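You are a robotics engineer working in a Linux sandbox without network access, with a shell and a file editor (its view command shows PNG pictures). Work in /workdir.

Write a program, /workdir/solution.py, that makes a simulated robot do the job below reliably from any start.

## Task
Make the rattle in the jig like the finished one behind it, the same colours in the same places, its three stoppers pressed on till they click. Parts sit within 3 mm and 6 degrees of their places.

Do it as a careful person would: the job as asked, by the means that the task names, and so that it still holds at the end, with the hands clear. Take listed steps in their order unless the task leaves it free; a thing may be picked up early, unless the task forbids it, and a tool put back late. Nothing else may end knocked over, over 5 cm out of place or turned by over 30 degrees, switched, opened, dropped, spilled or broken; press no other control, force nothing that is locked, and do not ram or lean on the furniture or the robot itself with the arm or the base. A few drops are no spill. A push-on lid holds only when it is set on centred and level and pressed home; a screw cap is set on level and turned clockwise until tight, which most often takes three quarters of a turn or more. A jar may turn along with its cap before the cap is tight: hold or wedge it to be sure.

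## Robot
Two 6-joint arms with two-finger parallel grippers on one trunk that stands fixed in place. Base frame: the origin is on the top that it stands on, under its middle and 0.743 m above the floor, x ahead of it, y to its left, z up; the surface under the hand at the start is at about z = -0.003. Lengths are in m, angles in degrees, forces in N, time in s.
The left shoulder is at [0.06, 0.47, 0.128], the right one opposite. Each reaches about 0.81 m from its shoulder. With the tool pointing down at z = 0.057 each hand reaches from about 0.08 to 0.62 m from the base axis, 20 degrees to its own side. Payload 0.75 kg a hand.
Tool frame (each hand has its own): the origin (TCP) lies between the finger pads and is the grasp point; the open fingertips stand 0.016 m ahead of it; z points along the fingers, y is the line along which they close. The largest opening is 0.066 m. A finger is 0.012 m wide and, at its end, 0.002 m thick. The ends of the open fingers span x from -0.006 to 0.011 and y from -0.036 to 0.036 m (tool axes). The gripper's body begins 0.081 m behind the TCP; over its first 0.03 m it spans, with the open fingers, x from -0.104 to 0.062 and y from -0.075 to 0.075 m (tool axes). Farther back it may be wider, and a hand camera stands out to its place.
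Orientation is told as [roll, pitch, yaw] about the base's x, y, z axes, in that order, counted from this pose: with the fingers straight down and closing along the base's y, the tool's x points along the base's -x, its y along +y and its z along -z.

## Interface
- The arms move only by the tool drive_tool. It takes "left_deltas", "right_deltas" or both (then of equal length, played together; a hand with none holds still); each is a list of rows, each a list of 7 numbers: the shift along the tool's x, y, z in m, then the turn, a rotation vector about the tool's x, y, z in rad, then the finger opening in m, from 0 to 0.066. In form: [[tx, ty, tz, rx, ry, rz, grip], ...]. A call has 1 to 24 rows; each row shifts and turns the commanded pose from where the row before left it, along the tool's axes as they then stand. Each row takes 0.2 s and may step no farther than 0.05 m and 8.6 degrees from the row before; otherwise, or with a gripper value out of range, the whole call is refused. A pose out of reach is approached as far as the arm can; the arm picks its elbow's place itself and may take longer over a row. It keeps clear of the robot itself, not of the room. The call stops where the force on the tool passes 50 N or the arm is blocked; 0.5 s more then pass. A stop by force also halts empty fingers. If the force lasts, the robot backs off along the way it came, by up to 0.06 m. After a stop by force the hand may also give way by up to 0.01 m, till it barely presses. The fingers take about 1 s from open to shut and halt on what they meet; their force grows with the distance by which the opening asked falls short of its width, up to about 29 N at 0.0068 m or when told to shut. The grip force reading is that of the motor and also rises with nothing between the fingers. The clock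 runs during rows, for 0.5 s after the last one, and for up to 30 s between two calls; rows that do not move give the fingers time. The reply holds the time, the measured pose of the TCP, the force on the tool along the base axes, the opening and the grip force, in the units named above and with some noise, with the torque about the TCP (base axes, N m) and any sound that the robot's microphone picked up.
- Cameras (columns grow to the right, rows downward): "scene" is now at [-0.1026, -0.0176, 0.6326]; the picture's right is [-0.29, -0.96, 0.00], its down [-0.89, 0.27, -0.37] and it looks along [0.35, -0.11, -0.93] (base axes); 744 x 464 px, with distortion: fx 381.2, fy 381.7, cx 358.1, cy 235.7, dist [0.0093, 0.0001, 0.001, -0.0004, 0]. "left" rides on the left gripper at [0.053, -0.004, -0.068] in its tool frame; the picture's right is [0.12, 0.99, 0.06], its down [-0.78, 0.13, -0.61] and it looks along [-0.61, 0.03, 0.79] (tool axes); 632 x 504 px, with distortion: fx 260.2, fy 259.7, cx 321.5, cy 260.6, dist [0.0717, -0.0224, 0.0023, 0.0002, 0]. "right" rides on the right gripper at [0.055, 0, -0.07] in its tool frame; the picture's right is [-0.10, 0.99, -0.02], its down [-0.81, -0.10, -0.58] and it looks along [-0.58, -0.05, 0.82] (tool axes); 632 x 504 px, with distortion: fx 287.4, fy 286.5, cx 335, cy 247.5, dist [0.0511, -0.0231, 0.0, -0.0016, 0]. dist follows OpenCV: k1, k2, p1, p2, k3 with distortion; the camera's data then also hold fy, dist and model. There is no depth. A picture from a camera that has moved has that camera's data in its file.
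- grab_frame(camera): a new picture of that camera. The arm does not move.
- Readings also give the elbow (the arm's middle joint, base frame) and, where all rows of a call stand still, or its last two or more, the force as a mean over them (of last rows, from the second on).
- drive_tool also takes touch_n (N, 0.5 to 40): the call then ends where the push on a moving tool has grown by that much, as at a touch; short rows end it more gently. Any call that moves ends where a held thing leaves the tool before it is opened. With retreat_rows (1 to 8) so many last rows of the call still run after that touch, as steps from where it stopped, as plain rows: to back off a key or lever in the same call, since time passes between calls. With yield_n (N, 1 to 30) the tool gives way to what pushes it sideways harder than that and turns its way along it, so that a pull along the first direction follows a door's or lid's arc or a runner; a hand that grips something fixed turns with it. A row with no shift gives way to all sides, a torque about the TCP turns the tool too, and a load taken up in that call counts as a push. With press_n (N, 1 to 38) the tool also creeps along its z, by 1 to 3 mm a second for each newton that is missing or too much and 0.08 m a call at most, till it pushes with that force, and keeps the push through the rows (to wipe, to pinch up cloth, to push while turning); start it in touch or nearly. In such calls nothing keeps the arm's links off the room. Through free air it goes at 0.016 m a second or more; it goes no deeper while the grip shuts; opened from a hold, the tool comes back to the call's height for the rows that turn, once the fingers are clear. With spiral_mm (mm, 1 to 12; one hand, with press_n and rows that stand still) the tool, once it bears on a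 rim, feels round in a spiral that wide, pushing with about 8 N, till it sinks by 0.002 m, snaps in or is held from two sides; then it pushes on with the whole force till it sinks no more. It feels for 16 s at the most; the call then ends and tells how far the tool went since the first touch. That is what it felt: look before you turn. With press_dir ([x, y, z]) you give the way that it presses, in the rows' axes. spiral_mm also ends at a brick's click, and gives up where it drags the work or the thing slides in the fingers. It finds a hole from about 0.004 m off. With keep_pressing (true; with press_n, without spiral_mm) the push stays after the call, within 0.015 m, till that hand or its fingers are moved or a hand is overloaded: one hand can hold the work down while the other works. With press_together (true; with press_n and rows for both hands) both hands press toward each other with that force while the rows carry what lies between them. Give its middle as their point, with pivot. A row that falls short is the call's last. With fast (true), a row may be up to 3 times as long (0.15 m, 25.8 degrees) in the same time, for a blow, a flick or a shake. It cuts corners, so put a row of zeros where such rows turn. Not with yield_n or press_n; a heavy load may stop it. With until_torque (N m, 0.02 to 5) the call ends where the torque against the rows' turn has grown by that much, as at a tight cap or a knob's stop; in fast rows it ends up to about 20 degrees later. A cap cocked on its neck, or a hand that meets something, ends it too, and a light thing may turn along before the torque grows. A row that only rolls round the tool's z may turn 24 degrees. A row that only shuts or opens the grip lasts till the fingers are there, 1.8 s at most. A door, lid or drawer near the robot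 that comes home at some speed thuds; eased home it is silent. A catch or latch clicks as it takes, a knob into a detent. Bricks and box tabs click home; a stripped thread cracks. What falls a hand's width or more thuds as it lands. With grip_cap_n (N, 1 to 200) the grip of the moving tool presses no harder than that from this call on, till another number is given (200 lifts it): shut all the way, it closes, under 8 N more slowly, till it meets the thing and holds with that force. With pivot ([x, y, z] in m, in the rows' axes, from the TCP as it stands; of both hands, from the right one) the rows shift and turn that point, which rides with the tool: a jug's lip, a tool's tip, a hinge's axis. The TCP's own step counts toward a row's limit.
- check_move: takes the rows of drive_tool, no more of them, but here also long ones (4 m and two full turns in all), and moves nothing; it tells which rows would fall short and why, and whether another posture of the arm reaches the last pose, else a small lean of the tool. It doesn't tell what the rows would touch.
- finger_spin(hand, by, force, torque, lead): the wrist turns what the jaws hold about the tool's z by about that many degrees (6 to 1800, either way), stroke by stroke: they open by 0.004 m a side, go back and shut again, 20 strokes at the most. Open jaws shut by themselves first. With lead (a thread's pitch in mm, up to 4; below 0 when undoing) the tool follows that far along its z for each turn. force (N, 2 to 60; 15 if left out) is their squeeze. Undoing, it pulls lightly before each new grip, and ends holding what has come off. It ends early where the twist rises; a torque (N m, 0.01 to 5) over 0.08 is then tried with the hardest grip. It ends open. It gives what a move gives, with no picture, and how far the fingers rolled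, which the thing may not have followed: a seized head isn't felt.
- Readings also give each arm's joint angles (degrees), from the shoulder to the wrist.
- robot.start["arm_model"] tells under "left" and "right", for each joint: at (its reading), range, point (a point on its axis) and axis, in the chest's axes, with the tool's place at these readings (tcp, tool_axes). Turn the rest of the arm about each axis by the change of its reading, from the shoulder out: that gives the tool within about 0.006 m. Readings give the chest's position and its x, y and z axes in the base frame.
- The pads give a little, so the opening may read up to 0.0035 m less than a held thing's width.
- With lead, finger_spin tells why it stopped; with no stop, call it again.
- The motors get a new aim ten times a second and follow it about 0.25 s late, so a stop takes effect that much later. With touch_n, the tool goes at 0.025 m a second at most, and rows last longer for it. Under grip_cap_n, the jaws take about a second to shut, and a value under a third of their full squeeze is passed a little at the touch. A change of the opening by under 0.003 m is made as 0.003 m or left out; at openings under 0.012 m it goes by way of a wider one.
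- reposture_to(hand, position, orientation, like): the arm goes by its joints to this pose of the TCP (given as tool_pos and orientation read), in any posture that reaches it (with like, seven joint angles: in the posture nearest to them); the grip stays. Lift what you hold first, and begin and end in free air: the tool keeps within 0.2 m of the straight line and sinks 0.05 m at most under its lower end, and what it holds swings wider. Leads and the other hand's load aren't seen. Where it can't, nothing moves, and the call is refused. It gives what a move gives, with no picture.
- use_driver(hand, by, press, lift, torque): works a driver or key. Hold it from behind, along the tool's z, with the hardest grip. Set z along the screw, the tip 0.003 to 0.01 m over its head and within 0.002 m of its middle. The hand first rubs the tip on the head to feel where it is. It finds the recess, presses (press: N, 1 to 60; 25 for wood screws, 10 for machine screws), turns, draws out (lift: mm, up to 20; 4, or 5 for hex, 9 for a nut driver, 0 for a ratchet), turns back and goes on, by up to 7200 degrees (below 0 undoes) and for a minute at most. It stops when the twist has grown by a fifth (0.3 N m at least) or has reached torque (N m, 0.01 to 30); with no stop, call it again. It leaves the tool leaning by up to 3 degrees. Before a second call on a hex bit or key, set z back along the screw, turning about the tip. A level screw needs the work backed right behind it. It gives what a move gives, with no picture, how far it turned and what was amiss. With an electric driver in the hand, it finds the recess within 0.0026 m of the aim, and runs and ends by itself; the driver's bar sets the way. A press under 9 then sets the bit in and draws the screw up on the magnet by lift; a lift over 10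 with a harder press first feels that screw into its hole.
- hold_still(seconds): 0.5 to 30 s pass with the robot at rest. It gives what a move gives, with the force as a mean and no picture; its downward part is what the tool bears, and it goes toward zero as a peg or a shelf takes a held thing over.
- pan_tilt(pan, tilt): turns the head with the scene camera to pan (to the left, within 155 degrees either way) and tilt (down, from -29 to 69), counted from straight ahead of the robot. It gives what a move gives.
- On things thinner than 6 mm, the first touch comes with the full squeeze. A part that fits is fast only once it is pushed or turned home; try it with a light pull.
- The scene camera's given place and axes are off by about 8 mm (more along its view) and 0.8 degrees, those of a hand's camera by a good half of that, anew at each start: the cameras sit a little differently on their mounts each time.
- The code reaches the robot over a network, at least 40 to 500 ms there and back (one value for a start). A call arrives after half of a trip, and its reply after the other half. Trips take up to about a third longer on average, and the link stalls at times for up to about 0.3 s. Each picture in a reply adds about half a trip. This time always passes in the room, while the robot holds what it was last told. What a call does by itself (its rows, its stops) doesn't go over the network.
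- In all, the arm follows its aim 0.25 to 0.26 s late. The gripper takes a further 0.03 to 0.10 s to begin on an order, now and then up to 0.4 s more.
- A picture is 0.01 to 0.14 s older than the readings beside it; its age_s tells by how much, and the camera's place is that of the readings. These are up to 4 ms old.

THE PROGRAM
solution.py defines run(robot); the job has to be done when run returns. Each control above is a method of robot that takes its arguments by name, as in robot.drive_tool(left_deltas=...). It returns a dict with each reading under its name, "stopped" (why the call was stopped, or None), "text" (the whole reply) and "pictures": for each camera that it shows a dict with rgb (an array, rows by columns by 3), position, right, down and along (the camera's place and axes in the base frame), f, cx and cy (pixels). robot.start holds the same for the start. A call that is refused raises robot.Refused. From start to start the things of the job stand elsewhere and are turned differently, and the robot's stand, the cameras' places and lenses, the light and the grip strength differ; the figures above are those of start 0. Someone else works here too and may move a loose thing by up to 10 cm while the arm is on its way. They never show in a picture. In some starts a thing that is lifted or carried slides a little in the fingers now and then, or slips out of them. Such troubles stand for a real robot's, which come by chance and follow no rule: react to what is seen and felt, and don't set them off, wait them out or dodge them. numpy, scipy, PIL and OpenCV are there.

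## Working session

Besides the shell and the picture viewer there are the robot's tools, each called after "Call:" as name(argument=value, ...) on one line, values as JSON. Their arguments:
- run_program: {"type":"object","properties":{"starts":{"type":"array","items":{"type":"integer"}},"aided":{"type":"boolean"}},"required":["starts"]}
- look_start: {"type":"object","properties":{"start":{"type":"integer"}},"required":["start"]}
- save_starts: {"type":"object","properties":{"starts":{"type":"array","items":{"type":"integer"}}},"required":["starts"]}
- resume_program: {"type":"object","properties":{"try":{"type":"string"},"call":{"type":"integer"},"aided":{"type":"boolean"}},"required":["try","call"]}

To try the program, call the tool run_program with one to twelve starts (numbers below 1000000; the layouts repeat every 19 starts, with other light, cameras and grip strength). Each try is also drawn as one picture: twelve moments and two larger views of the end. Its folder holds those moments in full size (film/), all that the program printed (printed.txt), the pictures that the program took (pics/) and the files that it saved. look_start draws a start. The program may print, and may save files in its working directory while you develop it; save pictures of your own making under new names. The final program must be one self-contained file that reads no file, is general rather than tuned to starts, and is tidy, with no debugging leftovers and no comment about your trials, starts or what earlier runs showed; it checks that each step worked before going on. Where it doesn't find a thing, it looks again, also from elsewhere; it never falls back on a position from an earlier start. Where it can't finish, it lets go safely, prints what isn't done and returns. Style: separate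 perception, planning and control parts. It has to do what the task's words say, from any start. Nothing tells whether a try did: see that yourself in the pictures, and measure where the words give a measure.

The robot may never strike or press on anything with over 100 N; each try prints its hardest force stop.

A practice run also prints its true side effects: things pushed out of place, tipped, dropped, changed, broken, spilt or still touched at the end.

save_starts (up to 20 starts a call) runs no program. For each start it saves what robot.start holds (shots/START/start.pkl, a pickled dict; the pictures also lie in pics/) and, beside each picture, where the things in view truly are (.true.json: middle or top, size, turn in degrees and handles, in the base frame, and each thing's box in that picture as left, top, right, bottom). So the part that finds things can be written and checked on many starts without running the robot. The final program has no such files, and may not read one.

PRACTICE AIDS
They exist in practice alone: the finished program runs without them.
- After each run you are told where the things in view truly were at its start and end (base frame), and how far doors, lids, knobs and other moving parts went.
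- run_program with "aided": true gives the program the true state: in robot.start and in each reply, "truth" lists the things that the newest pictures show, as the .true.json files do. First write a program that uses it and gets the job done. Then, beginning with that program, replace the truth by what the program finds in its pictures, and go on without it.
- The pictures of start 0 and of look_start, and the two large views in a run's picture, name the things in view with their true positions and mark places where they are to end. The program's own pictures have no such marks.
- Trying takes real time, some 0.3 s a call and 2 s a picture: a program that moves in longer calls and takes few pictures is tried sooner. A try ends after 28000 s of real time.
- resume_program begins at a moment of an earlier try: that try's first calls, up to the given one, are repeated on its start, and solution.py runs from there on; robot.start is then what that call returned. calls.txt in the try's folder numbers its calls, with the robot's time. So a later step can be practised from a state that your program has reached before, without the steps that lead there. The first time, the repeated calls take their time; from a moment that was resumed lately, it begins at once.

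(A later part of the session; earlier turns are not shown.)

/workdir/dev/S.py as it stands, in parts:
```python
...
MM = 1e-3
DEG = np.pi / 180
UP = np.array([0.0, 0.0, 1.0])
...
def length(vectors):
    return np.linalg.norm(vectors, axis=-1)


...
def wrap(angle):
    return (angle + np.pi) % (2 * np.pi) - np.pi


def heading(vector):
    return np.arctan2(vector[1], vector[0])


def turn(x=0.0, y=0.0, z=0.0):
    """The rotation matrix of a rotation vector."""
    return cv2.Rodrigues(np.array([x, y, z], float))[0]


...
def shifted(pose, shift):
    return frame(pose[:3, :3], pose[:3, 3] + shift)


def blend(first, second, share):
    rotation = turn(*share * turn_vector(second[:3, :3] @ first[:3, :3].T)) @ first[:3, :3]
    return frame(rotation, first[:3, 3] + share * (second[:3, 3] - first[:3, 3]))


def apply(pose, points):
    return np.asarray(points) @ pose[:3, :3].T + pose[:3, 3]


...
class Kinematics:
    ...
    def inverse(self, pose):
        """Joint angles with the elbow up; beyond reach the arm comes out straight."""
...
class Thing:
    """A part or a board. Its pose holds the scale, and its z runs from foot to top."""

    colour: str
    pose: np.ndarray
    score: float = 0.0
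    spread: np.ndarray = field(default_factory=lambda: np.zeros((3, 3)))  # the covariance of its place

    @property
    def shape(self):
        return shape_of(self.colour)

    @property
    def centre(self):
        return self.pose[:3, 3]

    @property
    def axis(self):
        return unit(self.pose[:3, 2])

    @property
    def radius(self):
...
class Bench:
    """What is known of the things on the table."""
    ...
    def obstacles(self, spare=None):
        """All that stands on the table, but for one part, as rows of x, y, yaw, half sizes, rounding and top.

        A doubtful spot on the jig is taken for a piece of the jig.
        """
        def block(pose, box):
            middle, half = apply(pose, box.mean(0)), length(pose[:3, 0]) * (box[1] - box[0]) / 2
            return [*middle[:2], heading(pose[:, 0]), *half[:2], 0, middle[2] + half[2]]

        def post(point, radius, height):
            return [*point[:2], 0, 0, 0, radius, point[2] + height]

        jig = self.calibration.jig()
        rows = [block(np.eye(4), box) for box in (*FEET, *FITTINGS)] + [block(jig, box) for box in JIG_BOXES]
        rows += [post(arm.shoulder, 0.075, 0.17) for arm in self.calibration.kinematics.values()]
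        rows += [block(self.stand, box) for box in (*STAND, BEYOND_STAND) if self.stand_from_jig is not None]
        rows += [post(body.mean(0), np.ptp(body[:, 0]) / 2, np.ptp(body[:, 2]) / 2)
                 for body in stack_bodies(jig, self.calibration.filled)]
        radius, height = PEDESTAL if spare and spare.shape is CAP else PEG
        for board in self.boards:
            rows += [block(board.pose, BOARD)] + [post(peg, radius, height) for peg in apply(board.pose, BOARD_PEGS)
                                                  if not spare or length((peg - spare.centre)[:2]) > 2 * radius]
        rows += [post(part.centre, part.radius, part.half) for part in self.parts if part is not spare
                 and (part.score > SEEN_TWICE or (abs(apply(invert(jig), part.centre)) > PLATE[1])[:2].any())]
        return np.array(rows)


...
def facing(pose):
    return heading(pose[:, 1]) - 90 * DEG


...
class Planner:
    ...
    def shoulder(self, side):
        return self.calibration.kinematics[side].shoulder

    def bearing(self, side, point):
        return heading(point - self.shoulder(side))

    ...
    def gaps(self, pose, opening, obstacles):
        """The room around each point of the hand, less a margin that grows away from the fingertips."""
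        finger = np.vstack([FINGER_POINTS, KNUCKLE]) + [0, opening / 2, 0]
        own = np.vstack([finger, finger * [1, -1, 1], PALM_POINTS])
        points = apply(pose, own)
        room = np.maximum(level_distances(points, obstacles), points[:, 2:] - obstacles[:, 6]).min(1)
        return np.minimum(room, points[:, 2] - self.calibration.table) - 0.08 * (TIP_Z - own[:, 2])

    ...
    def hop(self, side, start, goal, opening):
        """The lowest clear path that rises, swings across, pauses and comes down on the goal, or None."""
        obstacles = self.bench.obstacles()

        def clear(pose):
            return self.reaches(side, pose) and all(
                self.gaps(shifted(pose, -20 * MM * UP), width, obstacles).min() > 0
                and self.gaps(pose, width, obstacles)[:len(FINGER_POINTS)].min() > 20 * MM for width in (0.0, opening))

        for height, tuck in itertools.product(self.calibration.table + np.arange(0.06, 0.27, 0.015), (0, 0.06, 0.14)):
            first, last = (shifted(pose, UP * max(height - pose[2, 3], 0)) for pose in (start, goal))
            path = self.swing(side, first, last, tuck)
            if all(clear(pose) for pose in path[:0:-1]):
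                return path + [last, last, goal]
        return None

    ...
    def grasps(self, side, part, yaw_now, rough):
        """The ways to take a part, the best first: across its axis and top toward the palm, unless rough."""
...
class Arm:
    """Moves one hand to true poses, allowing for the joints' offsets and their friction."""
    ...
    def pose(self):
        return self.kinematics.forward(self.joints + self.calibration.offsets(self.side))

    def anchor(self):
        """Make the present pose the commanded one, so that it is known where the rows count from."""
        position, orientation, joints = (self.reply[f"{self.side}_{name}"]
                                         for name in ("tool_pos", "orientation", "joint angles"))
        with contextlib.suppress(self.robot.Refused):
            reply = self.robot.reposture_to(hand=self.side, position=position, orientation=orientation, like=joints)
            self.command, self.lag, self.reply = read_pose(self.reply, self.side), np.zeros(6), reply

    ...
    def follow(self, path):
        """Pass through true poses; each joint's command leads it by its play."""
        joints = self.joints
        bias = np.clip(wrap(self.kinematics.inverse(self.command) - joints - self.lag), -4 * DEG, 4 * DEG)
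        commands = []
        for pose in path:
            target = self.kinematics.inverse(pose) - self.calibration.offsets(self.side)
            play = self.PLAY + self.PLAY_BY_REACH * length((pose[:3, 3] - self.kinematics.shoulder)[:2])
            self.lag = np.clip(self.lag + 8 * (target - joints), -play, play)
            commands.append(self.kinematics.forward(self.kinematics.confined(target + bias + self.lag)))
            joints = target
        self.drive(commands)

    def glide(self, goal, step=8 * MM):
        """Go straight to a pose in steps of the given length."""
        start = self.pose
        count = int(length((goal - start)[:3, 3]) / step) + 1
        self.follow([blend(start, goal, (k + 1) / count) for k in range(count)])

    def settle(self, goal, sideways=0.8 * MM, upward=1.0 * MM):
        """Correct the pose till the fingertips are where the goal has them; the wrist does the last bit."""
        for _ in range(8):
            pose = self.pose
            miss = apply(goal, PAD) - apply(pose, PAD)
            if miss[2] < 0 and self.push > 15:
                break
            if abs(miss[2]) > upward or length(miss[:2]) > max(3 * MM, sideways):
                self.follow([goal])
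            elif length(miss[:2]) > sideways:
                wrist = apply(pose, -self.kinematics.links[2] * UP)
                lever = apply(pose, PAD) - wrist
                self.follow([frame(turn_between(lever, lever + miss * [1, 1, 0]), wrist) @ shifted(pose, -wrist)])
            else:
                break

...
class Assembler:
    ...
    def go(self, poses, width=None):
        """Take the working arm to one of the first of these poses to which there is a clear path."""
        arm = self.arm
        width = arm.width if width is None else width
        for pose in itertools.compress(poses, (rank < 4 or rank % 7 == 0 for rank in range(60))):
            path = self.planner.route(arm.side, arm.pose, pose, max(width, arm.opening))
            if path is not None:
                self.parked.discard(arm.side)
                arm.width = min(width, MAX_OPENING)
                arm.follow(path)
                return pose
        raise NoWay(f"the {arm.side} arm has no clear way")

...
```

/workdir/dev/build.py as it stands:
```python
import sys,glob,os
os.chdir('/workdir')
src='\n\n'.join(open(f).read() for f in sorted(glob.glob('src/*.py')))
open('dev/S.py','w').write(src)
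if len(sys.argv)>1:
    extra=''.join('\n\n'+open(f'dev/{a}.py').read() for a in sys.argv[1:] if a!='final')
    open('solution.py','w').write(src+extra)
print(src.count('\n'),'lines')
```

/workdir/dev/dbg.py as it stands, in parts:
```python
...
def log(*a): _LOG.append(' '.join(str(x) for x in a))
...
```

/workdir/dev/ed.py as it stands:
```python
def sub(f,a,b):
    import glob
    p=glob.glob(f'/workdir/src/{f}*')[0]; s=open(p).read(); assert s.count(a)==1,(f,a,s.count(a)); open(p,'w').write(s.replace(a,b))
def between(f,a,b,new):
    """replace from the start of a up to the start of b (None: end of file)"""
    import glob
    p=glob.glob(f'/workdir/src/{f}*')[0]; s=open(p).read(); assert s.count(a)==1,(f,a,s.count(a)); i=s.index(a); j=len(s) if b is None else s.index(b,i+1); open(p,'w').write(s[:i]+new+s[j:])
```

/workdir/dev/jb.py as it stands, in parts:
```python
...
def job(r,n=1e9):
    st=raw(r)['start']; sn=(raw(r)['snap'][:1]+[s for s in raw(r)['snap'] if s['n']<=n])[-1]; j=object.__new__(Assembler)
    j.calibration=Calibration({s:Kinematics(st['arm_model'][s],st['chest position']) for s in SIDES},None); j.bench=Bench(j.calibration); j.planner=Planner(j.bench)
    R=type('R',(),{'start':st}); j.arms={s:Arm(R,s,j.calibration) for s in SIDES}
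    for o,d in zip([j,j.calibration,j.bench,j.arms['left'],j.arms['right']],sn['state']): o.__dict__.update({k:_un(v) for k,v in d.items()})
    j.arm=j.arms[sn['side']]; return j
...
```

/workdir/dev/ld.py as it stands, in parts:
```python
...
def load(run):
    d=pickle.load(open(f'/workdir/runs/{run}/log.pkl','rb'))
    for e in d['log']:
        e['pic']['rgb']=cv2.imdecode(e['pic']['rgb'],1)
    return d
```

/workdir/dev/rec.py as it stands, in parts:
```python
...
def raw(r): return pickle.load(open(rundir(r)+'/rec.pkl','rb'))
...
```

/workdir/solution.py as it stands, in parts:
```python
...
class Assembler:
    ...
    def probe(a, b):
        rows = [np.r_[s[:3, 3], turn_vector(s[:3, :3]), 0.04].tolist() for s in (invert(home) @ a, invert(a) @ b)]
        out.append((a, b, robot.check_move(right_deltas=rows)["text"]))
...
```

```bash
cd /workdir/dev && cat > t101.py <<'EOF'
import pickle,re
from S import *
out=pickle.load(open('../runs/051_start99/probe.pkl','rb'))
keys=list(itertools.product((0, 40, 80), (5, 50, 120), (0, 60, -60, 120), (-25, 0, 25)))+list(itertools.product((-200, -100, 0, 50), (0, 70, 140), (0, 25)))
sh=np.array([0.06,-0.47,0])
line=''
for i,(k,(a,b,t)) in enumerate(zip(keys,out)):
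    m=re.findall(r'row (\d): (.*?); short by ([\d.]+)',t)
    if not m: s='ok'
    else:
        row,why,d=m[-1]; d=float(d)
        p=blend(b,a,d/length((a-b)[:3,3])); w=apply(p,[0,0,-0.2]); c=apply(p,[0.055,0,-0.07])
        s=('!' if len(m)>1 or row=='1' else '')+why.split()[-1][:5]+(f' tcp{length((p[:3,3]-sh)[:2])*1e3:.0f} wr{length((w-sh)[:2])*1e3:.0f} cam{length((c-sh)[:2])*1e3:.0f}' if len(k)==4 else f' x{p[0,3]*1e3:.0f}')
    line+=f'{k} {s} | '
    if i%3==2: print(line); line=''
EOF
python3 t101.py
```

```text
(0, 5, 0, -25) body tcp116 wr201 cam96 | (0, 5, 0, 0) body tcp167 wr167 cam112 | (0, 5, 0, 25) body tcp201 wr116 cam122 | 
(0, 5, 60, -25) body tcp162 wr217 cam153 | (0, 5, 60, 0) body tcp182 wr182 cam162 | (0, 5, 60, 25) body tcp202 wr176 cam176 | 
(0, 5, -60, -25) body tcp163 wr218 cam154 | (0, 5, -60, 0) body tcp185 wr185 cam165 | (0, 5, -60, 25) body tcp200 wr174 cam174 | 
(0, 5, 120, -25) body tcp204 wr178 cam215 | (0, 5, 120, 0) body tcp187 wr187 cam220 | (0, 5, 120, 25) body tcp165 wr220 cam216 | 
(0, 50, 0, -25) body tcp127 wr212 cam107 | (0, 50, 0, 0) body tcp130 wr130 cam75 | (0, 50, 0, 25) body tcp159 wr74 cam80 | 
(0, 50, 60, -25) body tcp147 wr203 cam138 | (0, 50, 60, 0) body tcp154 wr154 cam135 | (0, 50, 60, 25) body tcp176 wr152 cam153 | 
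(0, 50, -60, -25) body tcp150 wr206 cam141 | (0, 50, -60, 0) body tcp156 wr156 cam137 | (0, 50, -60, 25) body tcp171 wr148 cam148 | 
(0, 50, 120, -25) body tcp170 wr147 cam181 | (0, 50, 120, 0) body tcp157 wr157 cam191 | (0, 50, 120, 25) body tcp151 wr207 cam203 | 
(0, 120, 0, -25) body tcp77 wr162 cam57 | (0, 120, 0, 0) body tcp75 wr75 cam20 | (0, 120, 0, 25) body tcp76 wr9 cam3 | 
(0, 120, 60, -25) body tcp91 wr152 cam83 | (0, 120, 60, 0) body tcp88 wr88 cam77 | (0, 120, 60, 25) body tcp94 wr90 cam88 | 
(0, 120, -60, -25) body tcp93 wr154 cam85 | (0, 120, -60, 0) body tcp89 wr89 cam78 | (0, 120, -60, 25) body tcp107 wr98 cam96 | 
(0, 120, 120, -25) body tcp107 wr98 cam118 | (0, 120, 120, 0) body tcp83 wr83 cam120 | (0, 120, 120, 25) body tcp93 wr154 cam149 | 
(40, 5, 0, -25) body tcp120 wr205 cam100 | (40, 5, 0, 0) body tcp176 wr176 cam121 | (40, 5, 0, 25) body tcp210 wr125 cam131 | 
(40, 5, 60, -25) body tcp157 wr212 cam148 | (40, 5, 60, 0) body tcp185 wr185 cam165 | (40, 5, 60, 25) body tcp207 wr180 cam181 | 
(40, 5, -60, -25) body tcp159 wr214 cam150 | (40, 5, -60, 0) body tcp188 wr188 cam167 | (40, 5, -60, 25) body tcp207 wr180 cam181 | 
(40, 5, 120, -25) body tcp209 wr182 cam220 | (40, 5, 120, 0) body tcp189 wr189 cam222 | (40, 5, 120, 25) body tcp158 wr213 cam209 | 
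(40, 50, 0, -25) body tcp132 wr217 cam112 | (40, 50, 0, 0) body tcp132 wr132 cam77 | (40, 50, 0, 25) body tcp159 wr74 cam80 | 
(40, 50, 60, -25) body tcp152 wr208 cam143 | (40, 50, 60, 0) body tcp165 wr165 cam146 | (40, 50, 60, 25) body tcp178 wr154 cam154 | 
(40, 50, -60, -25) body tcp154 wr209 cam145 | (40, 50, -60, 0) body tcp165 wr165 cam146 | (40, 50, -60, 25) body tcp177 wr153 cam154 | 
(40, 50, 120, -25) body tcp177 wr153 cam188 | (40, 50, 120, 0) body tcp165 wr165 cam198 | (40, 50, 120, 25) body tcp155 wr210 cam207 | 
(40, 120, 0, -25) body tcp78 wr163 cam58 | (40, 120, 0, 0) body tcp75 wr75 cam20 | (40, 120, 0, 25) body tcp78 wr7 cam1 | 
(40, 120, 60, -25) body tcp92 wr153 cam84 | (40, 120, 60, 0) body tcp87 wr87 cam76 | (40, 120, 60, 25) body tcp93 wr89 cam87 | 
(40, 120, -60, -25) body tcp93 wr154 cam85 | (40, 120, -60, 0) body tcp88 wr88 cam77 | (40, 120, -60, 25) body tcp107 wr98 cam96 | 
(40, 120, 120, -25) body tcp106 wr97 cam117 | (40, 120, 120, 0) body tcp84 wr84 cam121 | (40, 120, 120, 25) body tcp92 wr153 cam149 | 
(80, 5, 0, -25) body tcp112 wr197 cam92 | (80, 5, 0, 0) body tcp166 wr166 cam111 | (80, 5, 0, 25) body tcp198 wr113 cam119 | 
(80, 5, 60, -25) !body tcp80 wr142 cam72 | (80, 5, 60, 0) body tcp181 wr181 cam161 | (80, 5, 60, 25) body tcp192 wr167 cam167 | 
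(80, 5, -60, -25) body tcp159 wr214 cam150 | (80, 5, -60, 0) body tcp177 wr177 cam157 | (80, 5, -60, 25) body tcp199 wr173 cam174 | 
(80, 5, 120, -25) body tcp202 wr176 cam213 | (80, 5, 120, 0) body tcp177 wr177 cam210 | (80, 5, 120, 25) body tcp161 wr216 cam212 | 
(80, 50, 0, -25) body tcp124 wr209 cam104 | (80, 50, 0, 0) body tcp129 wr129 cam74 | (80, 50, 0, 25) body tcp158 wr73 cam79 | 
(80, 50, 60, -25) !body tcp65 wr130 cam58 | (80, 50, 60, 0) body tcp154 wr154 cam135 | (80, 50, 60, 25) body tcp165 wr143 cam143 | 
(80, 50, -60, -25) body tcp141 wr197 cam132 | (80, 50, -60, 0) body tcp152 wr152 cam133 | (80, 50, -60, 25) body tcp171 wr148 cam148 | 
(80, 50, 120, -25) body tcp171 wr148 cam182 | (80, 50, 120, 0) body tcp151 wr151 cam185 | (80, 50, 120, 25) body tcp140 wr196 cam192 | 
(80, 120, 0, -25) body tcp77 wr162 cam57 | (80, 120, 0, 0) body tcp75 wr75 cam20 | (80, 120, 0, 25) body tcp75 wr10 cam4 | 
(80, 120, 60, -25) body tcp91 wr152 cam83 | (80, 120, 60, 0) body tcp88 wr88 cam77 | (80, 120, 60, 25) body tcp94 wr90 cam88 | 
(80, 120, -60, -25) body tcp93 wr154 cam85 | (80, 120, -60, 0) body tcp88 wr88 cam77 | (80, 120, -60, 25) body tcp107 wr98 cam96 | 
(80, 120, 120, -25) body tcp107 wr98 cam118 | (80, 120, 120, 0) body tcp83 wr83 cam120 | (80, 120, 120, 25) body tcp91 wr152 cam148 | 
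(-200, 0, 0) ok | (-200, 0, 25) ok | (-200, 70, 0) ok | 
(-200, 70, 25) ok | (-200, 140, 0) ok | (-200, 140, 25) ok | 
(-100, 0, 0) body x38 | (-100, 0, 25) body x77 | (-100, 70, 0) body x10 | 
(-100, 70, 25) ok | (-100, 140, 0) body x92 | (-100, 140, 25) ok | 
(0, 0, 0) body x95 | (0, 0, 25) body x134 | (0, 70, 0) body x107 | 
(0, 70, 25) body x116 | (0, 140, 0) body x98 | (0, 140, 25) body x78 | 
(50, 0, 0) body x78 | (50, 0, 25) body x113 | (50, 70, 0) body x85 | 
(50, 70, 25) body x114 | (50, 140, 0) body x95 | (50, 140, 25) body x82 | 
```

```bash
cd /workdir/dev && cat > t102.py <<'EOF'
import glob,json,numpy as np,pickle
L=pickle.load(open('layouts.pkl','rb'))
print(type(L))
rows=[]
for k,T in (L.items() if isinstance(L,dict) else enumerate(L)):
    for t in T:
        if t['name'].endswith(('bead','top','stopper')):
            c=np.array(t['centre']); r=min(np.hypot(c[0]-.06,c[1]-s*.47) for s in (1,-1)); rows.append((round(r*1e3),k,t['name'],t['centre']))
for r in sorted(rows)[:14]: print(r)
EOF
python3 t102.py; cat jb.py; cat pk.py | head -20
```

```text
<class 'dict'>
(143, 7, 'yellow bottle top', [0.156, 0.364, 0.024])
(144, 16, 'blue bead', [0.197, -0.427, 0.014])
(162, 0, 'white bead', [0.169, -0.35, 0.005])
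(164, 4, 'white bead', [0.187, -0.366, -0.002])
(174, 1, 'stopper', [0.214, -0.551, 0.003])
(183, 2, 'white bead', [0.187, -0.338, 0.017])
(185, 7, 'green bottle top', [0.135, 0.301, 0.024])
(186, 6, 'stopper', [-0.043, -0.315, 0.017])
(196, 2, 'stopper', [0.252, -0.429, 0.017])
(197, 15, 'black bead', [0.256, -0.455, 0.007])
(199, 3, 'white bead', [0.251, -0.415, 0.005])
(199, 18, 'stopper', [0.219, -0.35, 0.017])
(201, 2, 'stopper', [0.261, -0.463, 0.017])
(205, 0, 'red bottle top', [0.127, 0.276, 0.021])
# job(RUN,n): Assembler restored from the last snapshot before call n; pview(job,RUN,n): placed view
from rec import *
import json
def _un(x):
    if isinstance(x,tuple) and len(x)==5 and isinstance(x[0],str) and x[0]=='THING': return Thing(*x[1:])
    return type(x)(map(_un,x)) if isinstance(x,(list,tuple)) else x
def job(r,n=1e9):
    st=raw(r)['start']; sn=(raw(r)['snap'][:1]+[s for s in raw(r)['snap'] if s['n']<=n])[-1]; j=object.__new__(Assembler)
    j.calibration=Calibration({s:Kinematics(st['arm_model'][s],st['chest position']) for s in SIDES},None); j.bench=Bench(j.calibration); j.planner=Planner(j.bench)
    R=type('R',(),{'start':st}); j.arms={s:Arm(R,s,j.calibration) for s in SIDES}
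    for o,d in zip([j,j.calibration,j.bench,j.arms['left'],j.arms['right']],sn['state']): o.__dict__.update({k:_un(v) for k,v in d.items()})
    j.arm=j.arms[sn['side']]; return j
def pview(j,r,n):
    f=picfile(r,n); d=json.load(open(f[:-3]+'json')); d['rgb']=cv2.imread(f)[...,::-1]; v=View(f[:-4].split('_')[-1],d); v.n=n; j.calibration.place(v)
    if v.name=='scene': return v
    v.opening=.066; return v.without(finger_bodies(v))
# cap picks: offset at straddle, opening, result
import sys,re,glob,numpy as np
np.set_printoptions(precision=1,suppress=True,linewidth=200)
f=lambda s:np.array(s.split(),float); rows=[]
for r in sys.argv[1:]:
  for d in sorted(glob.glob(f'/workdir/runs/{int(r):03d}_start*')):
    try: L=open(d+'/log.txt').read()
    except: continue
    for seg in L.split('>pick')[1:]:
        seg=re.split(r'>set_down|>thread|>recover',seg)[0]
        m=re.search(r'straddled (red|green|yellow) \[(.*?)\] ax \[(.*?)\]',seg)
        if not m: continue
        c=f(re.search(r'<\w+ \[(.*?)\]',seg).group(1)); post=seg[m.end():]
        ws=re.findall(r'#(\d+) .*? w([\d.]+)>([\d.]+)/([\d.]+)',post); s=re.findall(r' s([\d.]+) ',L)[-1]
        onrest='learn_from_jig' in seg
        bad='!!' in post
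        h=re.search(r'held <\w+ \[(.*?)\] ax\[(.*?)\]',post)
        rows.append((bad,onrest,*f(m.group(2)),f(m.group(3))[0]))
        if bad: print(d.split('/')[-1],ws[0][0],m.group(1),'rest' if onrest else f'z{c[2]:.0f}','s',s,f(m.group(2)),f(m.group(3))[:2],[w[1:] for w in ws[:2]],re.search(r'!! (.*)',post).group(1)[:60])
R=np.array(rows)
```

```bash
cd /workdir/dev && python3 build.py >/dev/null && cat > t103.py <<'EOF'
import pickle,re
from jb import *
out=pickle.load(open('../runs/051_start99/probe.pkl','rb'))
keys=list(itertools.product((0, 40, 80), (5, 50, 120), (0, 60, -60, 120), (-25, 0, 25)))+list(itertools.product((-200, -100, 0, 50), (0, 70, 140), (0, 25)))
j=job('49:99',200); j.bench.parts=[]; j.bench.boards=[]
ob=j.bench.obstacles(); ob=ob[ob[:,0]<0.1]
for R,H in ((0,0),(0.09,0.1),(0.095,0.11),(0.1,0.11),(0.1,0.125)):
    o=np.vstack([ob,[.06,-.47,0,0,0,R,H]]); res=[]
    for k,(a,b,t) in zip(keys,out):
        m=re.findall(r'row (\d): (.*?); short by ([\d.]+)',t)
        if len(m)!=1 or m[0][0]=='1': continue
        L=length((a-b)[:3,3]); d=float(m[0][2])
        mine=next((x for x in np.arange(L,0,-.002) if j.planner.gaps(shifted(blend(b,a,x/L),UP*0.004),.03,o).min()<0),0)
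        res.append((k,round((mine-d)*1e3)))
    A=[r for r in res if len(r[0])==4 and r[0][1]<100]
    print(R,H,'margin pct',np.percentile([r[1] for r in A],[0,10,50,90,100]),'worst',sorted(A,key=lambda r:r[1])[:4]); print('   yaw0',[(r[0][0],r[0][1],r[0][3],r[1]) for r in A if r[0][2]==0 and r[0][3]<=0])
print([r for r in res if len(r[0])==3])
EOF
python3 t103.py
```

```text
0 0 margin pct [-12.   -4.1  19.5 160.1 208. ] worst [((40, 50, 0, -25), -12), ((0, 5, 0, 0), -7), ((0, 5, -60, 0), -7), ((0, 50, 0, -25), -7)]
   yaw0 [(0, 5, -25, 10), (0, 5, 0, -7), (0, 50, -25, -7), (0, 50, 0, 30), (40, 5, -25, 46), (40, 5, 0, -6), (40, 50, -25, -12), (40, 50, 0, 28), (80, 5, -25, 208), (80, 5, 0, 2), (80, 50, -25, -4), (80, 50, 0, 31)]
0.09 0.1 margin pct [-12.   -2.2  21.5 160.1 208. ] worst [((40, 50, 0, -25), -12), ((0, 50, 0, -25), -7), ((40, 5, 0, 0), -6), ((0, 5, -60, -25), -5)]
   yaw0 [(0, 5, -25, 20), (0, 5, 0, 3), (0, 50, -25, -7), (0, 50, 0, 30), (40, 5, -25, 46), (40, 5, 0, -6), (40, 50, -25, -12), (40, 50, 0, 28), (80, 5, -25, 208), (80, 5, 0, 4), (80, 50, -25, -4), (80, 50, 0, 31)]
0.095 0.11 margin pct [-12.    3.8  24.  160.1 208. ] worst [((40, 50, 0, -25), -12), ((0, 50, 0, -25), -7), ((40, 5, 120, -25), -5), ((80, 50, 0, -25), -4)]
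   yaw0 [(0, 5, -25, 24), (0, 5, 0, 9), (0, 50, -25, -7), (0, 50, 0, 30), (40, 5, -25, 46), (40, 5, 0, 0), (40, 50, -25, -12), (40, 50, 0, 28), (80, 5, -25, 208), (80, 5, 0, 10), (80, 50, -25, -4), (80, 50, 0, 31)]
0.1 0.11 margin pct [-12.    6.   25.  160.1 208. ] worst [((40, 50, 0, -25), -12), ((0, 50, 0, -25), -7), ((80, 50, 0, -25), -4), ((40, 5, 120, -25), 1)]
   yaw0 [(0, 5, -25, 30), (0, 5, 0, 15), (0, 50, -25, -7), (0, 50, 0, 30), (40, 5, -25, 46), (40, 5, 0, 6), (40, 50, -25, -12), (40, 50, 0, 28), (80, 5, -25, 208), (80, 5, 0, 16), (80, 50, -25, -4), (80, 50, 0, 31)]
0.1 0.125 margin pct [-12.    6.   25.  160.1 208. ] worst [((40, 50, 0, -25), -12), ((0, 50, 0, -25), -7), ((80, 50, 0, -25), -4), ((40, 5, 120, -25), 1)]
   yaw0 [(0, 5, -25, 30), (0, 5, 0, 15), (0, 50, -25, -7), (0, 50, 0, 52), (40, 5, -25, 46), (40, 5, 0, 6), (40, 50, -25, -12), (40, 50, 0, 50), (80, 5, -25, 208), (80, 5, 0, 16), (80, 50, -25, -4), (80, 50, 0, 53)]
[((-100, 0, 0), 64), ((-100, 0, 25), 173), ((-100, 70, 0), 84), ((-100, 140, 0), 28), ((0, 0, 0), 29), ((0, 0, 25), 116), ((0, 70, 0), 25), ((0, 70, 25), 134), ((0, 140, 0), 70), ((0, 140, 25), 172), ((50, 0, 0), 46), ((50, 0, 25), 137), ((50, 70, 0), 47), ((50, 70, 25), 136), ((50, 140, 0), 31), ((50, 140, 25), 168)]
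```

```bash
cd /workdir/dev && cat > t104.py <<'EOF'
import pickle,re
from jb import *
out=pickle.load(open('../runs/051_start99/probe.pkl','rb'))
keys=list(itertools.product((0, 40, 80), (5, 50, 120), (0, 60, -60, 120), (-25, 0, 25)))
j=job('49:99',200); K=j.calibration.kinematics['right']; E=[]
for k,(a,b,t) in zip(keys,out):
    m=re.findall(r'row (\d): (.*?); short by ([\d.]+)',t)
    if len(m)==1 and k[0]==40 and k[2]==0: E.append((k[1],k[3],round(K.inverse(blend(b,a,float(m[0][2])/.3))[2]/DEG)))
print(E)
ob0=Bench.obstacles
for r in ('49:140','43:83','49:99','47:92','47:95','47:96','47:97','43:82','43:80','43:76','43:77'):
    for s in raw(r)['snap']:
        if s['name']!='pick': continue
        j=job(r,s['n']); p0=Thing(*s['args'][0][1:]); part=min(j.bench.parts,key=lambda p:length(p.centre-p0.centre)); side=s['side']
        rad=length((part.centre-j.planner.shoulder(side))[:2])
        if rad>0.2: continue
        line=f'{r} {part.colour} r{rad*1e3:.0f} z{part.centre[2]*1e3:.0f}'
        for R in (0,0.095,0.1):
            Bench.obstacles=lambda self,spare=None: np.vstack([ob0(self,spare)]+[[.06,y,0,0,0,R,.11] for y in (.47,-.47)])
            G=j.planner.grasps(side,part,facing(j.arm.pose),False)
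            if G:
                g=G[0]; y=facing(g.pose); line+=f' | n{len(G)} yaw{wrap(y-j.planner.bearing(side,part.centre))/DEG:.0f} p{np.arcsin(g.pose[:3,2]@turn(z=y)[:,0])/DEG:.0f} el{j.calibration.kinematics[side].inverse(g.pose)[2]/DEG:.0f} c{g.cost:.1f}'
            else: line+=' | none'
        print(line)
EOF
python3 t104.py
```

```text
[(5, -25, 139), (5, 0, 143), (5, 25, 154), (50, -25, 133), (50, 0, 146), (50, 25, 156), (120, -25, 134), (120, 0, 140), (120, 25, 147)]
43:83 yellow r141 z19 | n38 yaw39 p-22 el136 c102.5 | n35 yaw39 p-22 el136 c102.5 | n28 yaw39 p-22 el136 c102.5
49:99 white r171 z2 | n195 yaw-6 p0 el143 c-0.0 | n161 yaw-6 p-8 el138 c0.6 | n144 yaw1 p-8 el138 c0.8
47:92 blue r152 z15 | n162 yaw-6 p-15 el136 c1.9 | n134 yaw-6 p-22 el132 c2.9 | n132 yaw2 p-22 el132 c2.9
47:95 white r164 z5 | n60 yaw-3 p-8 el139 c0.9 | n56 yaw-3 p-15 el134 c1.7 | n52 yaw-3 p-15 el134 c1.8
47:96 orange r173 z4 | n278 yaw10 p0 el142 c-0.2 | n220 yaw10 p-8 el137 c0.8 | n200 yaw3 p-8 el137 c1.1
47:97 white r186 z20 | n554 yaw5 p0 el138 c-0.3 | n544 yaw5 p0 el138 c-0.3 | n510 yaw-2 p0 el138 c-0.2
43:82 orange r181 z20 | n390 yaw10 p-8 el134 c0.8 | n340 yaw10 p-8 el134 c0.8 | n322 yaw10 p-8 el134 c0.8
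43:80 white r171 z2 | n217 yaw-6 p0 el143 c-0.2 | n181 yaw-6 p-8 el138 c0.5 | n160 yaw2 p-8 el138 c0.6
43:76 white r163 z5 | n62 yaw4 p-8 el139 c0.9 | n56 yaw4 p-15 el134 c1.7 | n50 yaw4 p-15 el134 c1.8
43:76 blue r194 z3 | n694 yaw-35 p0 el139 c-0.2 | n620 yaw-27 p0 el139 c-0.2 | n576 yaw-27 p0 el139 c-0.1
43:77 orange r172 z3 | n270 yaw10 p0 el143 c-0.3 | n210 yaw10 p-8 el137 c0.8 | n194 yaw2 p-15 el133 c1.6
```

```bash
cd /workdir/dev && sed -n 100,113p ../src/20_things.py; ls ../runs/049_start140/pics | grep scene.png | head -20; grep -n "pick  <yellow" ../runs/043_start83/log.txt ../runs/049_start140/log.txt ../runs/0{20,21,22,25,30,32,39}_start{7,26,45,64,102}/log.txt 2>/dev/null | cut -c1-150 | head -30; cat cr.py; cat p2.py
```

```text
TIP_FRONT = np.array([7.8 * MM, 0.0, TIP_Z])
TIP_BACK = np.array([-2.3 * MM, 0.0, TIP_Z])
TIP_OUTER = TIP_FRONT + [0.0, 1.4 * MM, 0.0]
BACK_EDGE = np.array([-0.159, 0.0, -1.0])
OUTER_EDGE = np.array([0.266, 0.260, -1.0])
BLADE = np.array([TIP_FRONT, TIP_BACK, TIP_OUTER, TIP_BACK + 0.085 * BACK_EDGE,
                  TIP_OUTER + 0.075 * OUTER_EDGE])
KNUCKLE = corners(np.array([[-10, 4, -62], [22, 36, -26]]) * MM)

# The robot's fixed parts, in the base frame: the feet of its arms and head, the arms' plates and the head's post.
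FEET = np.array([[[-190, 395, 0], [135, 545, 110]], [[-190, -545, 0], [135, -395, 110]],
                 [[-52, -52, 0], [52, 52, 50]]]) * MM
FITTINGS = np.array([[[-205, 360, 0], [170, 580, 12]], [[-205, -580, 0], [170, -360, 12]],
                     [[-110, -32, 0], [34, 32, 400]]]) * MM
000_scene.png
007_scene.png
057_scene.png
355_scene.png
366_scene.png
378_scene.png
385_scene.png
../runs/043_start83/log.txt:491: >pick  <yellow [198.6 276.6  21.1] ax[ 1.1 -0.4 57.3] q4.00>
../runs/043_start83/log.txt:534: >pick  <yellow [199.  277.4  20.9] ax[ 1.1  0.1 57.3] q4.00>
../runs/043_start83/log.txt:598: >pick  <yellow [269.9  57.8  23.5] ax[-0.2  0.1 57.3] q4.00>
../runs/043_start83/log.txt:680: >pick  <yellow [283.8 -96.7  23.3] ax[  0.1  -0.3 -57.3] q4.00>
../runs/043_start83/log.txt:869: >pick  <yellow [154.2 364.4  19.1] ax[ 6.4  3.4 56.8] q4.00>
../runs/043_start83/log.txt:926: >pick  <yellow [269.   56.8  23.5] ax[-0.   0.  57.3] q4.00>
../runs/043_start83/log.txt:971: >pick  <yellow [267.   56.3  26.3] ax[-12.6  -0.2  55.9] q4.00>
../runs/043_start83/log.txt:1497: >pick  <yellow [ 222.7 -100.3    6.2] ax[  1.    1.5 -57.3] q4.00>
../runs/043_start83/log.txt:1557: >pick  <yellow [219.9 -97.3  -0.9] ax[ -0.4   0.2 -57.3] q4.00>
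../runs/043_start83/log.txt:1607: >pick  <yellow [218.9 -96.6  -0.1] ax[  0.4   0.3 -57.3] q4.00>
../runs/043_start83/log.txt:1670: >pick  <yellow [219.3 -97.4   0.2] ax[ -0.1   0.  -57.3] q4.00>
../runs/043_start83/log.txt:1743: >pick  <yellow [219.2 -96.9   0.6] ax[  0.3   0.5 -57.3] q4.00>
../runs/043_start83/log.txt:1801: >pick  <yellow [219.5 -97.2  -0.1] ax[ -0.5   0.2 -57.3] q4.00>
../runs/043_start83/log.txt:1856: >pick  <yellow [219.1 -96.7  -0.1] ax[  0.5   0.3 -57.3] q4.00>
../runs/043_start83/log.txt:1913: >pick  <yellow [219.7 -97.3  -0.5] ax[ -0.2   0.1 -57.3] q4.00>
../runs/043_start83/log.txt:1964: >pick  <yellow [219.6 -97.1  -0.1] ax[ -0.5   0.1 -57.3] q4.00>
../runs/043_start83/log.txt:2020: >pick  <yellow [219.2 -96.8   0.4] ax[  0.3   0.4 -57.3] q4.00>
../runs/043_start83/log.txt:2084: >pick  <yellow [219.7 -97.2  -0.2] ax[ -0.4  -0.  -57.3] q4.00>
../runs/043_start83/log.txt:2135: >pick  <yellow [218.9 -96.7  -0. ] ax[  0.5   0.3 -57.3] q4.00>
../runs/043_start83/log.txt:2189: >pick  <yellow [219.5 -97.5  -0.4] ax[  0.    0.1 -57.3] q4.00>
../runs/043_start83/log.txt:2242: >pick  <yellow [219.6 -97.   -0.4] ax[ -0.3   0.2 -57.3] q4.00>
../runs/043_start83/log.txt:2301: >pick  <yellow [219.4 -96.9  -0.5] ax[  0.2   0.6 -57.3] q4.00>
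../runs/043_start83/log.txt:2357: >pick  <yellow [219.8 -97.2  -0.3] ax[ -0.4   0.2 -57.3] q4.00>
../runs/043_start83/log.txt:2410: >pick  <yellow [219.  -96.7  -0. ] ax[  0.4   0.3 -57.3] q4.00>
../runs/043_start83/log.txt:2466: >pick  <yellow [219.5 -97.4  -0.6] ax[ -0.3   0.1 -57.3] q4.00>
../runs/043_start83/log.txt:2520: >pick  <yellow [219.8 -97.1  -0.6] ax[ -0.4   0.4 -57.3] q4.00>
../runs/043_start83/log.txt:2577: >pick  <yellow [219.3 -96.8   0.5] ax[  0.1   0.4 -57.3] q4.00>
../runs/049_start140/log.txt:531: >pick  <yellow [196.6 278.7  21.8] ax[ 0.9 -0.  57.3] q4.00>
../runs/049_start140/log.txt:588: >pick  <yellow [268.6  58.8  25.4] ax[-0.1  0.  57.3] q4.00>
../runs/020_start7/log.txt:531: >pick  <yellow [198.  276.7  21.8] ax[ 0.8 -0.4 57.3] q4.00>
# crops around a base-frame point or pixel: RUN:START:view@x,y,z(mm) or @u,v ; -> v.png
from jb import *
import sys
ims=[]
for a in sys.argv[1:]:
    a,p=a.split('@'); r,n=a.rsplit(':',1); m=picmap(r); n=min(m,key=lambda k:abs(k-int(n)-.1)); p=np.array(eval(p),float)
    im=cv2.imread(m[n])
    if len(p)==3: p=pview(job(r,max(n,60)),r,n).project(p/1e3)
    c=cv2.resize(cv2.getRectSubPix(im,(130,130),tuple(map(float,p))),None,fx=3,fy=3,interpolation=cv2.INTER_CUBIC)
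    cv2.putText(c,f'{r} {n}',(5,20),0,.6,(255,0,255),2); ims.append(c)
cv2.imwrite('v.png',mont(ims,min(4,len(ims))))
# pictures from several runs: RUN:START:view ...
from rec import *
import sys
ims=[]
for a in sys.argv[1:]:
    r,n=a.rsplit(':',1); m=picmap(r); n=min(m,key=lambda k:abs(k-int(n)-.1))
    im=cv2.imread(m[n]); cv2.putText(im,f'{r} {n}',(5,20),0,.7,(255,0,255),2); ims.append(im)
cv2.imwrite('v.png',mont(ims,min(3,len(ims))))
```

```bash
cd /workdir/dev && sed -n 860,925p ../runs/043_start83/log.txt | grep -v "fit_thing\|miss" | cut -c1-170 | head -40; sed -n 840,869p ../runs/043_start83/log.txt | grep -o "view[0-9]*" | sort -u
```

```text
   locate_part view268 yellow [151.2 362.6  10.4] -> <yellow [151.6 362.6  14.9] ax[ 8.9  3.4 56.5] q0.99> 40/40 sw-0.14 0.1s
   locate_part view270 green [133.2 294.6  10.4] -> <green [132.6 300.1  20.6] ax[-0.2 -0.1 57.3] q0.94> 93/96 sw0.36 0.0s
   locate_part view268 sunlit orange [224.2 331.6  10.4] -> <sunlit orange [220.4 337.8  21.3] ax[-0.9  1.2 57.3] q0.72> 57/96 sw0.51 0.0s
  inspect -> [<red [219.8 340.3  21.5] ax[ 0.3 -0.3 57.3] q3.00> <yellow [154.2 364.4  19.1] ax[ 6.4  3.4 56.8] q2.89>]  2.1s
 find -> <yellow [154.2 364.4  19.1] ax[ 6.4  3.4 56.8] q4.00>  13.2s
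 >pick  <yellow [154.2 364.4  19.1] ax[ 6.4  3.4 56.8] q4.00>
  >approach  <yellow [154.2 364.4  19.1] ax[ 6.4  3.4 56.8] q4.00>
   >go  [[170.1 361.8  51.7]y-9t[-21.2   3.5]] 0.04716
    #271 t468 l n15 [170.2 358.6  52.4] [-1.9, 21.7, -10.5] F [0.2, -1.2, 5.9] w47.2>47.0/0.0   
   go -> [170.1 361.8  51.7]y-9t[-21.2   3.5]  0.0s
  approach -> <grasp [161.3 363.2  29.7]y-9t[-21.2   3.5] w47 c102.6>  0.5s
  >sight  <yellow [154.2 364.4  19.1] ax[ 6.4  3.4 56.8] q4.00> 0.008
  sight -> <yellow [155.5 365.5  20.7] ax[ 3.5  2.5 57.1] q0.96>  0.1s
    #273 t470 l n1 [167.7 359.6  46. ] [-1.8, 21.2, -10.7] F [1.8, 0.4, 7.4] w47.2>47.0/0.1   
    #274 t471 l n1 [163.9 359.6  33.6] [-1.7, 21.5, -10.5] F [2.3, 0.2, 7.2] w47.2>47.0/0.0   
    #275 t472 l n3 [162.4 360.5  27. ] [-1.8, 21.5, -10.7] F [1.5, -0.2, 7.7] w47.2>47.0/0.1   
  >sight  <yellow [155.5 365.5  20.7] ax[ 3.5  2.5 57.1] q0.96> 0.004
  sight -> <yellow [155.7 365.6  21.5] ax[ 2.2  1.  57.3] q0.95>  0.1s
      straddled yellow [ 1.8  0.3 -7.6] ax [ 19.6   1.2 -53.8]
    #277 t473 l n1 [162.1 360.4  26.8] [-1.8, 21.5, -11.1] F [-0.1, -1.3, 6.1] w47.2>47.0/0.0   
    #278 t474 l n1 [162.4 360.6  26. ] [-1.8, 21.5, -11.1] F [1.5, -2.7, 7.0] w47.2>47.0/0.0   
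    #279 t475 l n1 [162.5 360.7  25.2] [-1.8, 21.4, -11.1] F [3.8, -2.2, 7.1] w47.2>47.0/0.1   
    #280 t476 l n1 [162.6 360.8  25.1] [-1.8, 21.3, -11.1] F [-0.6, -1.9, 15.1] w47.2>47.0/0.0   
    #281 t477 l n1 [162.6 360.8  25. ] [-1.8, 21.3, -11.1] F [0.1, -1.1, 22.4] w47.2>47.0/0.0   
    #282 t478 l n3 [163.2 361.   24.8] [-1.9, 21.1, -11.0] F [-3.5, 0.9, 21.0] w26.2>31.2/25.1 {'grip_cap_n': 200}  
    #283 t480 l n3 [163.3 361.1  24.8] [-2.0, 21.1, -11.0] F [-3.1, 0.9, 21.9] w26.2>31.2/25.0 {'grip_cap_n': 200}  
    #284 t481 l n3 [163.3 360.9  24.7] [-2.0, 21.1, -11.0] F [2.0, -2.7, 22.4] w26.2>31.8/5.6 {'grip_cap_n': 4}  
    #285 t482 l n4 [161.3 362.   26.2] [-1.7, 21.9, -10.8] F [2.5, -4.7, -2.9] w26.2>31.8/6.1   
    #286 t484 l n4 [160.7 361.5  56.5] [-1.8, 21.8, -11.2] F [0.6, 1.1, -10.1] w26.2>31.8/6.2   
  >check_held 
      held <yellow [ 5.4 -0.1  6.3] ax[ 21.3  -1.  -53.2] q1.00>
  check_held -> view287  0.1s
 >set_down 
  >lay  
   >go  
    #288 t488 l n15 [268.8  46.6  50.6] [-2.8, 20.9, -86.3] F [3.0, -3.4, 5.1] w26.2>31.8/6.3   
   go -> [270.4  49.4  47.4]y-84t[-3.1 21.1]  0.0s
    #289 t489 l n1 [267.6  46.7  33.9] [-2.8, 20.7, -86.2] F [2.1, -4.5, 5.0] w26.2>31.8/5.4   
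    #290 t490 l n2 [267.   46.3  27.1] [-2.6, 20.5, -86.6] F [2.4, -4.2, 5.9] w26.2>30.6/2.3   
   >let_go 
view264
view266
view268
view270
```

```bash
cd /workdir/dev && python3 p2.py 43:83:268 43:83:270 43:83:276; grep -n "def find_boards" -A22 ../src/36_bench.py; grep -n "^BOARD\|^PEDESTAL\|^PEG" ../src/20_things.py; python3 - <<'EOF'
from jb import *
j=job('43:83',271)
for b in j.bench.boards: print(b.pose[:3,3]*1e3, heading(b.pose[:,0])/DEG)
print(j.calibration.table)
EOF
```

```text
91:    def find_boards(self, view):
92-        jig = self.calibration.jig()
93-        view, self.boards = self.open_table(view).without([apply(jig, corners(PLATE))], 0), []
94-        for _ in range(2):
95-            score, pose = match_from_above(view, BOARD[None], [1], jig, 0.55, np.arange(0, 180, 4) * DEG)
96-            if score > 0.65:
97-                board = fit_thing(view, Thing("wood", pose), [1e-4, 1e-4, 3 * DEG], [0.01, 0.01, 1e-4], 4 * MM)
98-                self.boards.append(board)
99-                view.hide(board.points, 0)
100-        return len(self.boards) == 2
101-
102-    def spot_parts(self, view):
103-        """Take the likeliest spots of each colour in a head camera's view for the loose parts."""
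104-        view = self.open_table(view)
105-        plane = frame(origin=[0.2, 0, self.calibration.table + 14 * MM])
106-        self.parts = [Thing(colour, frame(np.eye(3) * self.calibration.scale, point), min(score, 1.0))
107-                      for colour in COLOURS for score, point in find_spots(view, colour, plane, (0.45, 0.68))[:4]]
108-
109-    def examine(self, views, point):
110-        """Bring the map up to date around a point by two views from near by; gives the parts seen in both."""
111-        views = [self.open_table(view) for view in views]
112-        for number, board in enumerate(self.boards):
113-            if length(board.centre - point) < 0.16:
20:BOARD = np.array([[-90, -60, 0], [90, 60, 12]]) * MM
21:BOARD_PEGS = np.array([[x, y, 12] for x in (-60, 0, 60) for y in (-30, 30)]) * MM
22:PEG, PEDESTAL = np.array([[2, 6], [10, 13]]) * MM  # the radius and the height of those for beads and for bottle tops
[ 391.87308785 -290.21483503   -3.64317762] -63.15095726945412
[164.86462931 288.19044238  -3.64189087] 70.35484873335561
-0.003641890870829955
```

View /workdir/dev/v.png

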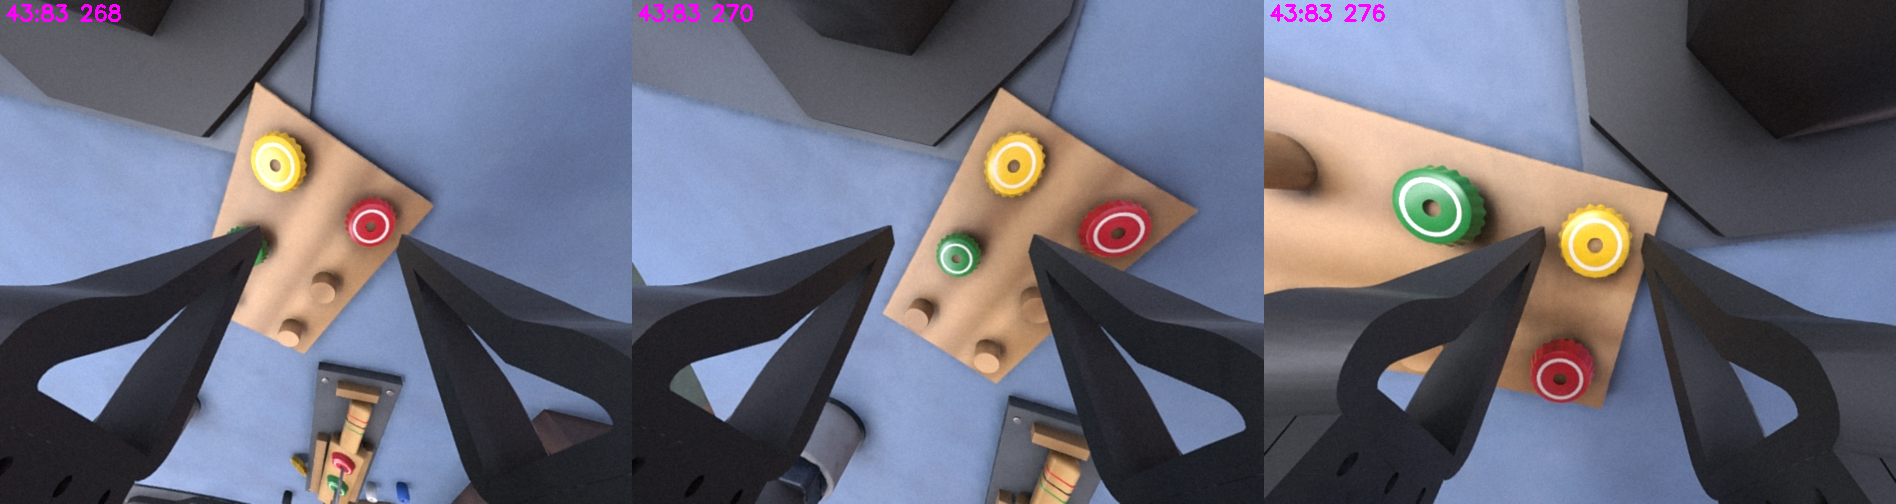

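```bash
cd /workdir/dev && cp -r ../src /tmp/src_049 && python3 - <<'EOF'
from ed import *
sub('20', '''FITTINGS = np.array([[[-205, 360, 0], [170, 580, 12]], [[-205, -580, 0], [170, -360, 12]],
                     [[-110, -32, 0], [34, 32, 400]]]) * MM''',
'''FITTINGS = np.array([[[-205, 360, 0], [100, 580, 12]], [[-205, -580, 0], [100, -360, 12]],
                     [[-110, -32, 0], [34, 32, 400]]]) * MM
TURRET = np.array([[112, 12], [98, 110], [75, 300]]) * MM  # the radii and heights of the steps around a shoulder''')
sub('36', '''        rows += [post(arm.shoulder, 0.075, 0.17) for arm in self.calibration.kinematics.values()]''',
'''        for arm in self.calibration.kinematics.values():
            rows += [post(arm.shoulder * [1, 1, 0], *step) for step in TURRET]''')
sub('40', '''"""The lowest clear path that rises, swings across, pauses and comes down on the goal, or None."""''',
 '''"""The lowest clear path that rises, swings across and comes to rest over the goal, or None."""''')
sub('40', "return path + [last, last, goal]", "return path + [last, last]")
sub('50', '''    def anchor(self):''', '''    @property
    def bias(self):
        """How far each joint's command leads the joint, beyond its play."""
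        return wrap(self.kinematics.inverse(self.command) - self.joints - self.lag)

    def anchor(self):''')
sub('50', '''        joints = self.joints
        bias = np.clip(wrap(self.kinematics.inverse(self.command) - joints - self.lag), -4 * DEG, 4 * DEG)
        commands = []
''', '''        joints, bias, commands = self.joints, np.clip(self.bias, -4 * DEG, 4 * DEG), []
''')
sub('50', '''    def settle(self, goal''', '''    def travel(self, path, goal):
        """Follow a long path through free air, then come down on the goal."""
        if abs(self.bias).max() > 1.5 * DEG:  # the robot may have cut rows short without telling
            self.anchor()
        self.follow(path)
        self.glide(goal, 15 * MM)

    def settle(self, goal''')
sub('60', "                arm.follow(path)\n", "                arm.travel(path, pose)\n")
EOF
cat >> dbg.py <<'EOF'
_tv = Arm.travel
def _travel(s, path, goal):
    log('      travel bias*10', s.bias * 573); return _tv(s, path, goal)
Arm.travel = _travel
_an = Arm.anchor
def _anchor(s):
    p, r = s.pose, s.reply; _an(s); log('      ANCHOR', s.side, 'refused' if s.reply is r else '', p[:3, 3] * 1e3, 'moved', (s.pose - p)[:3, 3] * 1e3, s.reply['clock'] - r['clock'], s.opening, s.reply['stopped'])
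Arm.anchor = _anchor
EOF
python3 build.py && sed -i 's/for R in (0,0.095,0.1)/for R in (0,)/' t104.py && python3 t104.py && python3 build.py dbg
```

```text
1934 lines
[(5, -25, 139), (5, 0, 143), (5, 25, 154), (50, -25, 133), (50, 0, 146), (50, 25, 156), (120, -25, 134), (120, 0, 140), (120, 25, 147)]
43:83 yellow r141 z19 | n58 yaw39 p-22 el136 c4.5
49:99 white r171 z2 | n158 yaw1 p-8 el138 c0.6
47:92 blue r152 z15 | n134 yaw-6 p-22 el132 c2.9
47:95 white r164 z5 | n110 yaw-3 p-15 el134 c1.4
47:96 orange r173 z4 | n204 yaw3 p-8 el137 c1.0
47:97 white r186 z20 | n534 yaw5 p0 el138 c-0.2
43:82 orange r181 z20 | n334 yaw10 p-8 el134 c0.8
43:80 white r171 z2 | n174 yaw2 p-8 el138 c0.4
43:76 white r163 z5 | n106 yaw-4 p-15 el134 c1.4
43:76 blue r194 z3 | n600 yaw-27 p0 el139 c-0.1
43:77 orange r172 z3 | n198 yaw2 p-15 el133 c1.6
1934 lines
```

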